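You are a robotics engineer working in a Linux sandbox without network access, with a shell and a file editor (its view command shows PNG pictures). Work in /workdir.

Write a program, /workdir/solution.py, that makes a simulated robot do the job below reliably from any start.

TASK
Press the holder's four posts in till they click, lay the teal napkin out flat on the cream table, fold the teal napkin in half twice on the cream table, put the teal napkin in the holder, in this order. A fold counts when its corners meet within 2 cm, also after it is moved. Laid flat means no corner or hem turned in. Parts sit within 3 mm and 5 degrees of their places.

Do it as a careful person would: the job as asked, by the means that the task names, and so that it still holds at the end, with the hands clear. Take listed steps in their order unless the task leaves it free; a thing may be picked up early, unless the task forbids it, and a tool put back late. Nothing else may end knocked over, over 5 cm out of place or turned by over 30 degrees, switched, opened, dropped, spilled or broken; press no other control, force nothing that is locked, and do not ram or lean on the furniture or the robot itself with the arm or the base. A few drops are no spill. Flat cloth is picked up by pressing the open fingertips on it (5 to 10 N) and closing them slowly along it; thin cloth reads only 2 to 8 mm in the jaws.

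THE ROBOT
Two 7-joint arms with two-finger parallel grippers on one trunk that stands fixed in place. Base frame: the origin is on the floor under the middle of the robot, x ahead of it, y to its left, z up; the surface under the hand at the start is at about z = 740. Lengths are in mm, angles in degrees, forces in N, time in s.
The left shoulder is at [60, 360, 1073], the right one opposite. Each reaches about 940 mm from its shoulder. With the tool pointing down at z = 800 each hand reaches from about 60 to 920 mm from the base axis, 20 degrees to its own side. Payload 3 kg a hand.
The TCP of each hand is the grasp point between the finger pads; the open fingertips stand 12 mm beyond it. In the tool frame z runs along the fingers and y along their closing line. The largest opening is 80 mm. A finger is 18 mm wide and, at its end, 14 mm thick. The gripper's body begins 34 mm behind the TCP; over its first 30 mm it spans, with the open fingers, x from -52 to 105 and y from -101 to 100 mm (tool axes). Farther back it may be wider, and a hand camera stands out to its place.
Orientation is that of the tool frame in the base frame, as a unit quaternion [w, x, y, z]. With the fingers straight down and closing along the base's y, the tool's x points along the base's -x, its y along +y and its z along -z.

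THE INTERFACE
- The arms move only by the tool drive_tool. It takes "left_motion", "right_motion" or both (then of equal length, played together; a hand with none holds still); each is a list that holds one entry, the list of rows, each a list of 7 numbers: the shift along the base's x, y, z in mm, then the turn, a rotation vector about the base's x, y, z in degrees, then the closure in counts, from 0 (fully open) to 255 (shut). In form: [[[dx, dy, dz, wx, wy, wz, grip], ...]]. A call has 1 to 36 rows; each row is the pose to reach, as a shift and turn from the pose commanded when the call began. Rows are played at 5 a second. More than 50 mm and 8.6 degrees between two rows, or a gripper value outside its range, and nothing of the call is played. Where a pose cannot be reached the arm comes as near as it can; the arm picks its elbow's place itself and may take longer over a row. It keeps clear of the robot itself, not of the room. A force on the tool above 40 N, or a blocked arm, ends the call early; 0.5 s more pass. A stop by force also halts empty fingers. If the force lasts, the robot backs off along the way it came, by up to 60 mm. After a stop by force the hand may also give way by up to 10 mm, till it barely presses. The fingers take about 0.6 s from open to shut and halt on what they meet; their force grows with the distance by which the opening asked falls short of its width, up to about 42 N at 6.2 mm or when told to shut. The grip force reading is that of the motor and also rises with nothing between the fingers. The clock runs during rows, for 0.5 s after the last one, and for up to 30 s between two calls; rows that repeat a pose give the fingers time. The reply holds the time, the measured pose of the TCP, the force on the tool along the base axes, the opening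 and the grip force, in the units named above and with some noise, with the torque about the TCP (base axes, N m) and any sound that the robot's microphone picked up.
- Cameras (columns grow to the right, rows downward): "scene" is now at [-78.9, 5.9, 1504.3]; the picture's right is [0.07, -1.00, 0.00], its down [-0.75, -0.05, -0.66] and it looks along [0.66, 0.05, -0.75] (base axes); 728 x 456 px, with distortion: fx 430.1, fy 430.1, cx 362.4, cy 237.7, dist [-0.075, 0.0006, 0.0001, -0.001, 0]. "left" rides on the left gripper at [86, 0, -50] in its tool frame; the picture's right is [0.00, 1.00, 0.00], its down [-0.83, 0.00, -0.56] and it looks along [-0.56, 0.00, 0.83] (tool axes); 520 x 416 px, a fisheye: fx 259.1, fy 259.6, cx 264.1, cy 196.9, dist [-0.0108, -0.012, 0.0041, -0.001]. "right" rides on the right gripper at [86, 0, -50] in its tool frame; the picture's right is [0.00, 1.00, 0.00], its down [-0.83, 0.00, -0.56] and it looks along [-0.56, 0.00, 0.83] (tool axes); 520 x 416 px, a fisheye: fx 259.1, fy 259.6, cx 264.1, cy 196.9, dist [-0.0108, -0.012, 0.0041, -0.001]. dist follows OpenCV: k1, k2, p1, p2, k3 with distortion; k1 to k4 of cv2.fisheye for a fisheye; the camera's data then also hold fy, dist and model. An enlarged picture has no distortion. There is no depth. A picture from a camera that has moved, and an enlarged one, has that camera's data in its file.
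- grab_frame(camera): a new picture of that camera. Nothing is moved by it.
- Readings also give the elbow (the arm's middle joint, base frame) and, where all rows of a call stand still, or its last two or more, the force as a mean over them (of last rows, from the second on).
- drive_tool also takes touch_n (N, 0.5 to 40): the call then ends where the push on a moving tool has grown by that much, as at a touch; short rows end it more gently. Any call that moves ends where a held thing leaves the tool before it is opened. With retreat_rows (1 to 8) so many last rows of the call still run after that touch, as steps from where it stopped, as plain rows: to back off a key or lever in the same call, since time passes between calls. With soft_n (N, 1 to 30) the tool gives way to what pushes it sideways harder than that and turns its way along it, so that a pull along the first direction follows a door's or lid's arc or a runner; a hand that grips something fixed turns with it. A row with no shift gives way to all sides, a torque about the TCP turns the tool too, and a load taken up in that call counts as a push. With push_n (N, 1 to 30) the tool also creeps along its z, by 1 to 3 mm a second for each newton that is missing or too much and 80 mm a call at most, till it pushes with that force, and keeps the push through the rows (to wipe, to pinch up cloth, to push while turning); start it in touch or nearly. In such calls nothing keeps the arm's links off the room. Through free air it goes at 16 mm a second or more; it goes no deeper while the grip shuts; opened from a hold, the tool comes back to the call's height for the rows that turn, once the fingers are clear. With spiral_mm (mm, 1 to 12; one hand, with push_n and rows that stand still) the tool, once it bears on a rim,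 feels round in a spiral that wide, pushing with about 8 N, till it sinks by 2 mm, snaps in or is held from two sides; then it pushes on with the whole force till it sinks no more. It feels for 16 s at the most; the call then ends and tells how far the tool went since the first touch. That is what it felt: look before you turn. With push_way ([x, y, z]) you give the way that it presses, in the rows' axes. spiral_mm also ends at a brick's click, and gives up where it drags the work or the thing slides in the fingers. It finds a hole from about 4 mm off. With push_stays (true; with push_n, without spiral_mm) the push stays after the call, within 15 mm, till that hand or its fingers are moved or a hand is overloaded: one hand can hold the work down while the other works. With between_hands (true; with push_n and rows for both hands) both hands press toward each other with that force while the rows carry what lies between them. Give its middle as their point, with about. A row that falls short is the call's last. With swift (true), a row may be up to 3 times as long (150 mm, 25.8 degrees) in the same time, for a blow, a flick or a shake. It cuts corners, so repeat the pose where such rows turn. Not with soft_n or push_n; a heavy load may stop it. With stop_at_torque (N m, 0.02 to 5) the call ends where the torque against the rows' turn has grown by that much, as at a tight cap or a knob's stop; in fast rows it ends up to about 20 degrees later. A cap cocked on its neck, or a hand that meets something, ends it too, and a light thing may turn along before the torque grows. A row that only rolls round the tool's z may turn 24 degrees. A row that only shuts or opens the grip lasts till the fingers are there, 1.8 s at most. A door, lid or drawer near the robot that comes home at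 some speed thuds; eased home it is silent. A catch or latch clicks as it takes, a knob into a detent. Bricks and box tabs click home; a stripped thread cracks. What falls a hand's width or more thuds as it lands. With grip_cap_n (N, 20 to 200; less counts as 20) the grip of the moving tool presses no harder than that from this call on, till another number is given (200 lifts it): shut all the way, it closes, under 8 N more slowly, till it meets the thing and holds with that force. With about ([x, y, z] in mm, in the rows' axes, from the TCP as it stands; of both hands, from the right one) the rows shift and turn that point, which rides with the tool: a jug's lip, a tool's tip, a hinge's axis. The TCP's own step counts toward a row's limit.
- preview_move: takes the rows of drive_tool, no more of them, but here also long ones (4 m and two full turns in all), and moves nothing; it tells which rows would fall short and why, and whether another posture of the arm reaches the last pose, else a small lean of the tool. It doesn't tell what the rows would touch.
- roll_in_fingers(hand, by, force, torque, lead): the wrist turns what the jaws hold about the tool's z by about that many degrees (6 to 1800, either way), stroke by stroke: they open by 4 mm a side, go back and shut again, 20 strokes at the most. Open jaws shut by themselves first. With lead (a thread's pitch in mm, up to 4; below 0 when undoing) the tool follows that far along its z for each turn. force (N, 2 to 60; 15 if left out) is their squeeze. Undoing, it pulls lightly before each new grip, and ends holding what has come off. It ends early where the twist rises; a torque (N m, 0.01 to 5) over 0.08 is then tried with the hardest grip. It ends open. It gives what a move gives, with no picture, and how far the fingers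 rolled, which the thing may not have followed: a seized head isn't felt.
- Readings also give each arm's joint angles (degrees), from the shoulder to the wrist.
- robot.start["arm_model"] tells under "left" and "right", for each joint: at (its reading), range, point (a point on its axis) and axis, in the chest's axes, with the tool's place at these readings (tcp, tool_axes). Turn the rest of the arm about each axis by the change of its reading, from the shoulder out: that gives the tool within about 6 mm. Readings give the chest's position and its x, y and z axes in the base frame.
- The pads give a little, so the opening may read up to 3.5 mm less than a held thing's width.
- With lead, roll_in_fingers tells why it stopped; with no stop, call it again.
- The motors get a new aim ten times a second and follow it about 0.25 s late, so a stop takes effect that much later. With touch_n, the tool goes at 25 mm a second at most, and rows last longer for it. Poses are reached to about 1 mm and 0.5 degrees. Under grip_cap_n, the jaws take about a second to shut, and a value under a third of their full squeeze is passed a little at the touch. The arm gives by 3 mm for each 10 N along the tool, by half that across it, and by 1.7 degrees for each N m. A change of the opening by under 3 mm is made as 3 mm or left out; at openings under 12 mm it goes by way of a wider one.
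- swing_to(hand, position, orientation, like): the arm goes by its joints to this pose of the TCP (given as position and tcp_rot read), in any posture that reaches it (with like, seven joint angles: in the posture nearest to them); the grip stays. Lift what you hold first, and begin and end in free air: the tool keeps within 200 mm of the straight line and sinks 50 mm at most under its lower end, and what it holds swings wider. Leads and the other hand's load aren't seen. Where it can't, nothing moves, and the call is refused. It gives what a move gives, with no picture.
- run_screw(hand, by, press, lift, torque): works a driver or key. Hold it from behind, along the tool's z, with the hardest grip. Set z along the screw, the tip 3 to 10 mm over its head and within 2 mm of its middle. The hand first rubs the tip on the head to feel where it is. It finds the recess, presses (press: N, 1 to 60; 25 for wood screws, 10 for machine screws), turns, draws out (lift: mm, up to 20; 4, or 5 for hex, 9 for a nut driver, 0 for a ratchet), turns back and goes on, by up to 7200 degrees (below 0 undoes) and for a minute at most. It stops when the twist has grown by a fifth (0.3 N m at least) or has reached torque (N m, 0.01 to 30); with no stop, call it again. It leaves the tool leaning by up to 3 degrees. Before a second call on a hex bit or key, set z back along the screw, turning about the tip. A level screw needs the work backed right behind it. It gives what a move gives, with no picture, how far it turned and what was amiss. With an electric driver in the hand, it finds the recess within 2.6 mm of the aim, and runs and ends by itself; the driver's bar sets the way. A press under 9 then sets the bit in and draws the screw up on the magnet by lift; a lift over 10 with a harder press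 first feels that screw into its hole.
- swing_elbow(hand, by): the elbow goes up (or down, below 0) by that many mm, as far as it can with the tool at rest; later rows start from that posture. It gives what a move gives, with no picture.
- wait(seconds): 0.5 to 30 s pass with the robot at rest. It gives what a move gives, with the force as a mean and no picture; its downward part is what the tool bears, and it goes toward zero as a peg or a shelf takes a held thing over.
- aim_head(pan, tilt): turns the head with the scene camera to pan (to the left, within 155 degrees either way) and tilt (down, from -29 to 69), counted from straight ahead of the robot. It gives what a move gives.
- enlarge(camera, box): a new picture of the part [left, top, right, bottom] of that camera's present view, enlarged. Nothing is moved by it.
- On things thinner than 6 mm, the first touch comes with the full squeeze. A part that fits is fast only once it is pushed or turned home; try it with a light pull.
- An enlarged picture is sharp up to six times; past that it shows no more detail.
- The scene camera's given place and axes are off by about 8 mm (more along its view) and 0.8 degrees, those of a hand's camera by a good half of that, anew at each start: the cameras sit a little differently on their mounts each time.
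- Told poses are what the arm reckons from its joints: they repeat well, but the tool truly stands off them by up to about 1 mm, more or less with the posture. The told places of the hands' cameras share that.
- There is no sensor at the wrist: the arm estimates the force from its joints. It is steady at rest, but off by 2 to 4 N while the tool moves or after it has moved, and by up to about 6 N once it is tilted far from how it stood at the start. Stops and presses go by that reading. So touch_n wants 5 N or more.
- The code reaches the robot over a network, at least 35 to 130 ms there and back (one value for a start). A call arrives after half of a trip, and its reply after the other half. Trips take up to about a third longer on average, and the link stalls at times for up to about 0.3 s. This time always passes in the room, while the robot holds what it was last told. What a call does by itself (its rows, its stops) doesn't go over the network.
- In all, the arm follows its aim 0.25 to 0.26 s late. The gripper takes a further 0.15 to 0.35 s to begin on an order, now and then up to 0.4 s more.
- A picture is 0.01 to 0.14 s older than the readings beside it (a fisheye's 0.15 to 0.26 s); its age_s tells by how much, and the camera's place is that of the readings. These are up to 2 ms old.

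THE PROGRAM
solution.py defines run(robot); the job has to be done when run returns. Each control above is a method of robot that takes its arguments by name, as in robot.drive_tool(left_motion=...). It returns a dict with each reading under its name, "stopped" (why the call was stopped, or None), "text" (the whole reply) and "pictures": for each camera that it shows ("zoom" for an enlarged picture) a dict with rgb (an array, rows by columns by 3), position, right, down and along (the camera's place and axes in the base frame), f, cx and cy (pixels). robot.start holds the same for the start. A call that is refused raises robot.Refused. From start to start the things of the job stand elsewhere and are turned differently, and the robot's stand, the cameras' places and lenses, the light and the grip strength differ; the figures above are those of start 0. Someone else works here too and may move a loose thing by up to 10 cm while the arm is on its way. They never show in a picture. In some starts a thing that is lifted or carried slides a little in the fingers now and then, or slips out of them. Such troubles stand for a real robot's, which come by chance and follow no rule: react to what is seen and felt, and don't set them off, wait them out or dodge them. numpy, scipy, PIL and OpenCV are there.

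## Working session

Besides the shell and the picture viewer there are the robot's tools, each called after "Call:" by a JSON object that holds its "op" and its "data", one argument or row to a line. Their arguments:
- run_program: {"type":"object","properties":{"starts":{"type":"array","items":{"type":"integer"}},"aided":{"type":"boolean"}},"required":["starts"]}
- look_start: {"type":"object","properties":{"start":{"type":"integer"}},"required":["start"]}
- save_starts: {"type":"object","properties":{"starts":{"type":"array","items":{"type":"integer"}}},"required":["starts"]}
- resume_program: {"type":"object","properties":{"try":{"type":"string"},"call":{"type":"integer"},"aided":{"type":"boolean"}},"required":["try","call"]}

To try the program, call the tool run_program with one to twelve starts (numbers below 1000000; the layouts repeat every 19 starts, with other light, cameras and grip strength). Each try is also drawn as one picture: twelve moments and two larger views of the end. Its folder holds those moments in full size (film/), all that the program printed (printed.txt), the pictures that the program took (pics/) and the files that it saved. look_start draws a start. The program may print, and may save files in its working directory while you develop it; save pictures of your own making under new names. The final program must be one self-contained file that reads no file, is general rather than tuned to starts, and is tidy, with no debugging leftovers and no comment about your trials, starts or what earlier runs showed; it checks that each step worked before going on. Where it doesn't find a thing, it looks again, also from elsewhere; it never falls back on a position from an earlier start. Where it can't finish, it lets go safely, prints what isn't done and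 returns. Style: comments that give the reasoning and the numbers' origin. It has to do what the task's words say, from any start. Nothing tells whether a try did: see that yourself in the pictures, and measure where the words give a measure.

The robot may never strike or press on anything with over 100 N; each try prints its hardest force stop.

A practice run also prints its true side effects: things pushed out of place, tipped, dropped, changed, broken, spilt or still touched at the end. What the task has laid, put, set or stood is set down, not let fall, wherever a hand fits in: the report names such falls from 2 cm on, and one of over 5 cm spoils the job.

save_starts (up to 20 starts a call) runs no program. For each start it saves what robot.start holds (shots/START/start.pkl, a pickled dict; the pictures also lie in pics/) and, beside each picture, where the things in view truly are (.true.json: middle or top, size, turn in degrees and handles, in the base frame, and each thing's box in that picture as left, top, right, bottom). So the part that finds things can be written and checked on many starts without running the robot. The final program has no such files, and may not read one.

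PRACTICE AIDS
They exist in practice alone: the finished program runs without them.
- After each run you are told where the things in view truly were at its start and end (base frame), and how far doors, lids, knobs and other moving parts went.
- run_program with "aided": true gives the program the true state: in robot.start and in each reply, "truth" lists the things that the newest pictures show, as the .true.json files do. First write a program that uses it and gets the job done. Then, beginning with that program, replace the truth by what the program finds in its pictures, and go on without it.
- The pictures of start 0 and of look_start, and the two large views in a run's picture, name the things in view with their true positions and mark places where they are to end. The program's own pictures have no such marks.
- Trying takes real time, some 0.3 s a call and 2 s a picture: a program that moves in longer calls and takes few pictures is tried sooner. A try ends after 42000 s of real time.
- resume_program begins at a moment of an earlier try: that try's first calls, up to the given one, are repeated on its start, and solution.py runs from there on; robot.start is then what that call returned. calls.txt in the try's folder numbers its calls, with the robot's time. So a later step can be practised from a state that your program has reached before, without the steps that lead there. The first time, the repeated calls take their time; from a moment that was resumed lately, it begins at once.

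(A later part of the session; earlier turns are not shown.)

```bash
/tmp/q.sh; cd /workdir; python3 /tmp/zz.py 156_start60:down
```

```text
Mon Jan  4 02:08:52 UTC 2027
edge -3.5
  pinch <[604.2 196.7 754.2] yaw -60 lean [  9.1 -15.5]> <[683.4  58.8 753.3] yaw 120 lean [-4.6  7.8]> off [ 1.3 -0.  -0.3] [ 1.   0.1 -0.1] F [6.6 9.  8.5 9.7] w [1.9, 1.9] t 728.1
  @held 159 [1.9, 1.9] [[-152, 11, -30], [168, 5, -29], [180, -2, -30], [-165, 5, -29]]
  left behind 0.08
  @down 160 [1.9, 1.9] [[-165, 4, -19], [-172, 0, -20], [-130, -203, -20], [-207, -154, -20]]
  @hang 159 [1.9, 1.9] [[-23, 5, -170], [-23, 1, -180], [-22, -185, -256], [-45, -149, -256]]
  @down_H0 159 [1.6, 1.9] [[-166, 1, -24], [-161, 3, -24], [-153, -209, -24], [-216, -164, -42]]
  @hang 161 [1.9, 1.9] [[-22, 2, -169], [-23, 0, -180], [-8, -202, -256], [-46, -157, -258]]
  @down_H2 158 [1.6, 1.9] [[-169, 1, -24], [-162, 13, -24], [-204, -204, -24], [-234, -177, -41]]
  passable [False, False, False, True, True, True, True, True, True, True]
  passable [False, False, False, True, True, True, True, True, True, True]
  passable [False, False, False, True, True, True, True, True, True]
  @hang 158 [1.9, 1.9] [[-23, 4, -171], [-24, -1, -180], [26, -259, -211], [-71, -199, -209]]
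  @down_T0 158 [1.9, 1.9] [[-167, 4, -20], [-171, 2, -21], [-183, -259, -21], [-239, -196, -21]]
  @hang 158 [1.9, 1.9] [[-29, 5, -170], [-29, 1, -179], [-7, -189, -256], [-52, -158, -259]]
  @down_H2 158 [1.6, 1.9] [[-167, 0, -24], [-163, 11, -24], [-231, -167, -39], [-229, -171, -37]]
  #loaded max 196 [[53, 170, 17], [57, 182, 16], [0, 0, 0], [1, -5, 3]]
```

View /workdir/v/a.png

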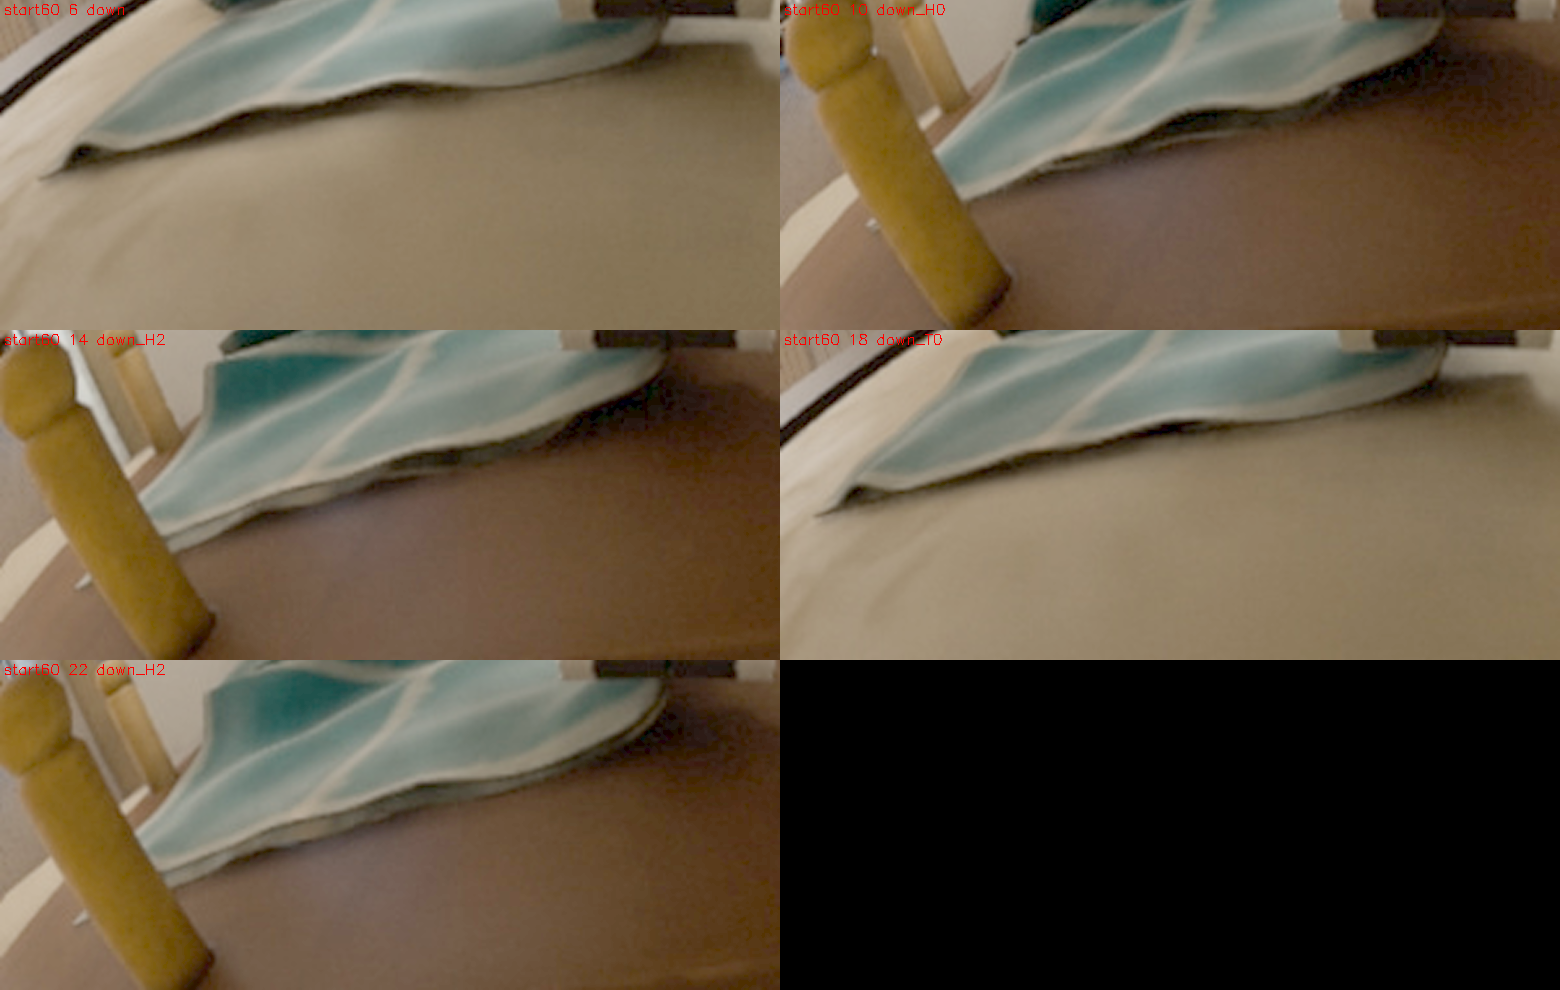

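```bash
cd /workdir; sed -i "s/and d\['camera'\]=='left'\]/and d['camera'] in CAM]/; s/^out=\[\]/out=[]; import os; CAM=os.environ.get('CAM','left')/" /tmp/zz.py; python3 - <<'E'
s=open('/tmp/zz.py').read().replace("im=D[k]['picture']['rgb'][160:310,0:300,::-1][::-1]; im=cv2.resize(im,(780,390),interpolation=cv2.INTER_CUBIC)[60:]","im=D[k]['picture']['rgb'][...,::-1]; im=(im if D[k]['camera']=='left' else im[:,::-1])[170:300,0:390][::-1]; im=cv2.resize(im,(780,260),interpolation=cv2.INTER_CUBIC)")
open('/tmp/zz.py','w').write(s)
E
CAM=leftright python3 /tmp/zz.py 155_start60:down 153_start87:65,66
```

```text
(no output)
```

View /workdir/v/a.png

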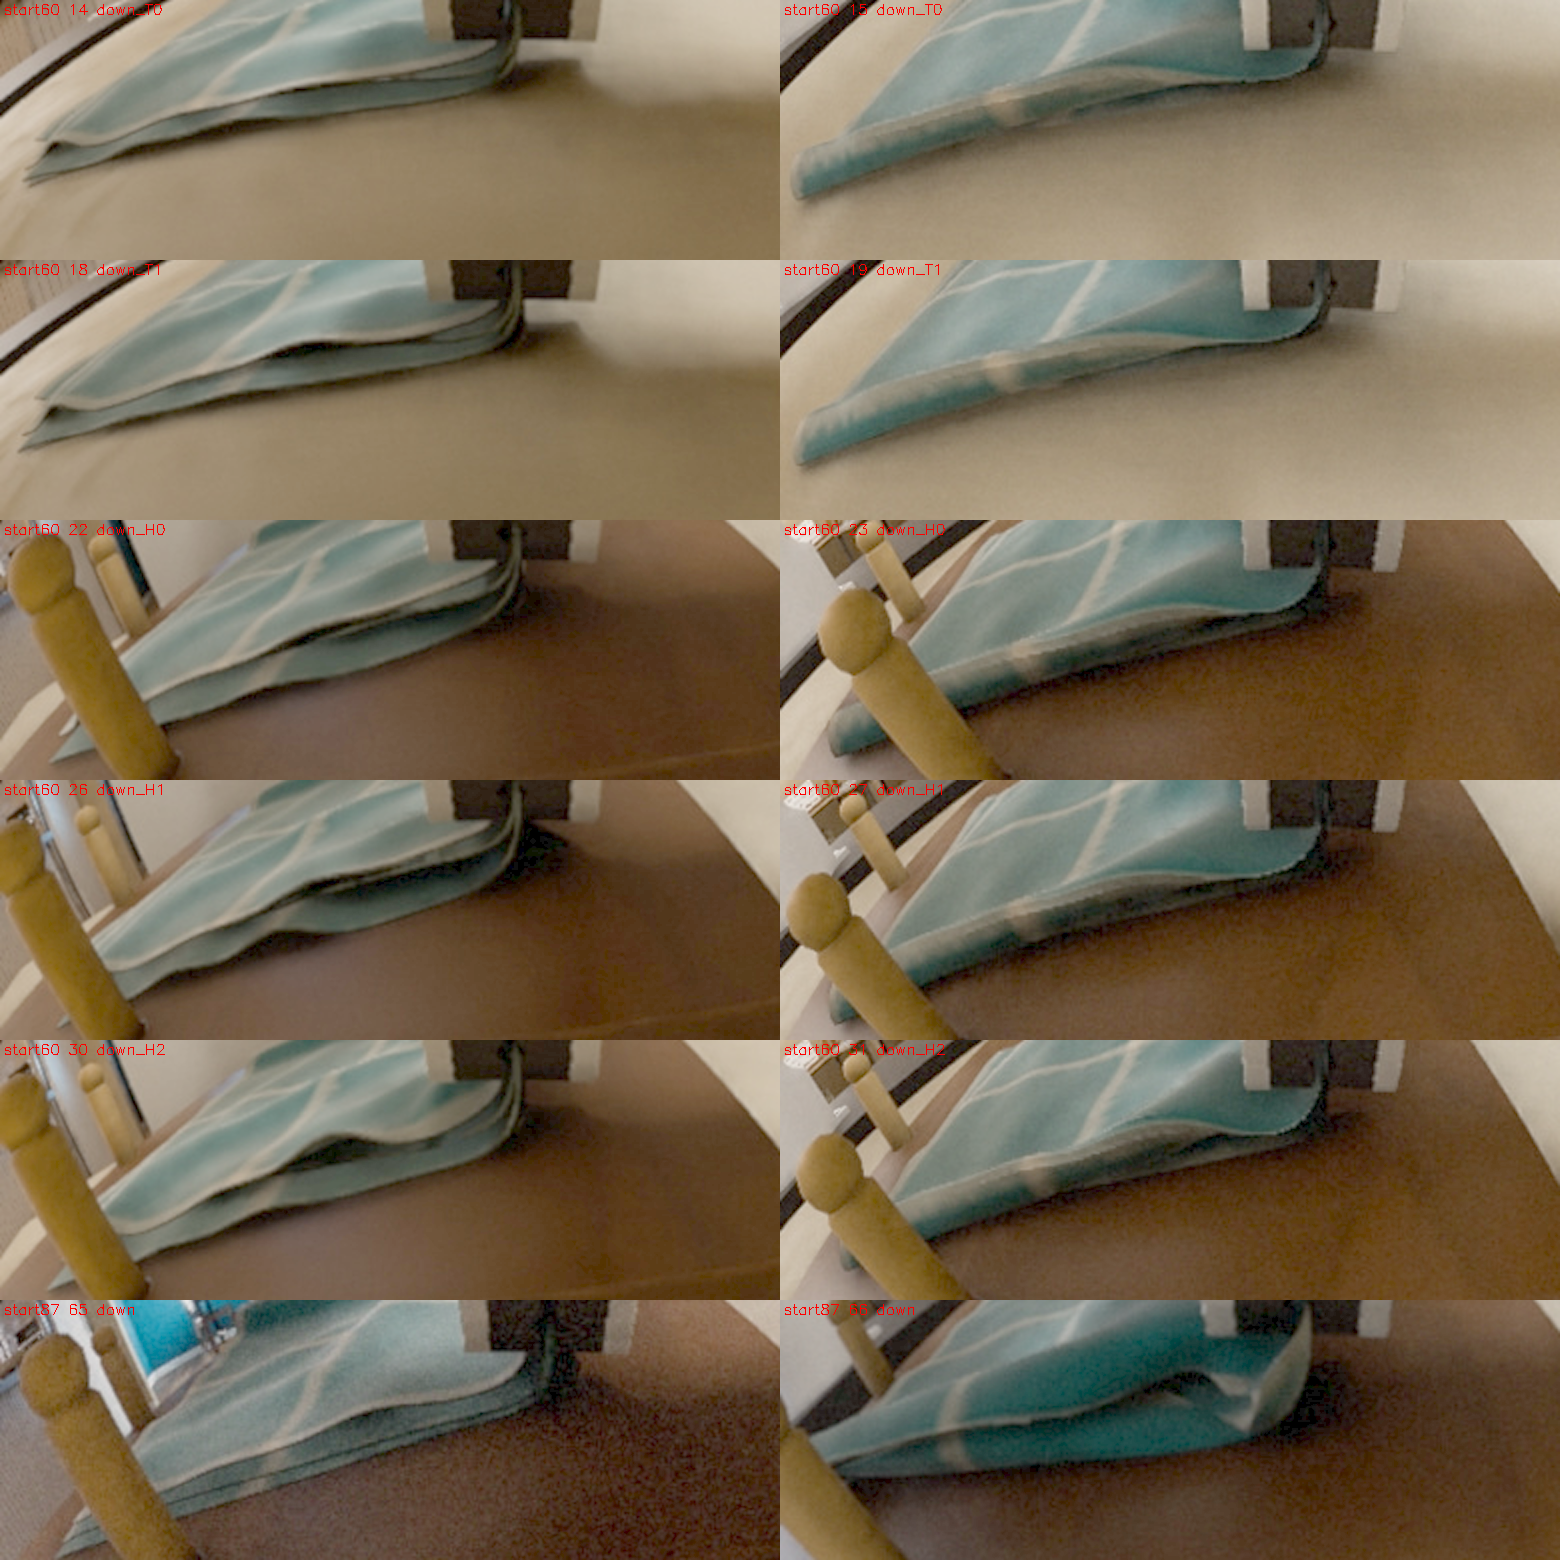

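```bash
cd /workdir; cat > /tmp/fc.py <<'E'
import sys,glob; sys.path.insert(0,'/tmp')
from ld import load
from off import m
import cv2,numpy as np,pickle
out=[]; data=[]
for r in sorted(sum([glob.glob('/workdir/runs/'+p) for p in sys.argv[1:]],[])):
    r=r.split('/')[-1]; D=load(r)
    for i,d in enumerate(D):
        if d['tag']!='f1corner': continue
        v=m.View(d['picture'],d['mount']); C=np.array(d['truth']['own_corners']); A=m.heading(35)*m.SIDE[d['camera']]; L=m.heading(125)
        s=C[:,:2]@A; P=C[s>s.mean()]; g0=P[np.argmax(P[:,:2]@(A+L)),:2]
        f=m.find_corner(v,d['cream'],g0,-L,-A,20.)
        if f is None: print('none',r,i); continue
        c,al=f; inw=m.left_of(al)*np.sign(m.left_of(al)@-L)
        g=m.level_grid(c,inw,al,(-12,85),(-12,85)); raw=v.sample(g); im=(255*(raw[...,::-1]/255.)**0.8).astype(np.uint8).copy()
        Q=(P[:,:2]-c)@np.array([al,inw]).T
        for q in Q: cv2.circle(im,(int(24+2*q[0]),int(24+2*q[1])),1,(0,0,255),-1)
        cv2.putText(im,f"{r[9:]} {i}{d['camera'][0]} {m.dist(*P):.0f}",(60,185),0,.5,(0,0,255),1); out.append(im); data.append((r,i,d,c,inw,al,Q,m.dist(*P)))
pickle.dump(data,open('/tmp/fc.pkl','wb'))
while len(out)%8: out.append(out[0]*0)
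cv2.imwrite('/workdir/v/a.png',np.vstack([np.hstack(out[k:k+8]) for k in range(0,len(out),8)]))
E
python3 /tmp/fc.py '153*'
```

```text
(no output)
```

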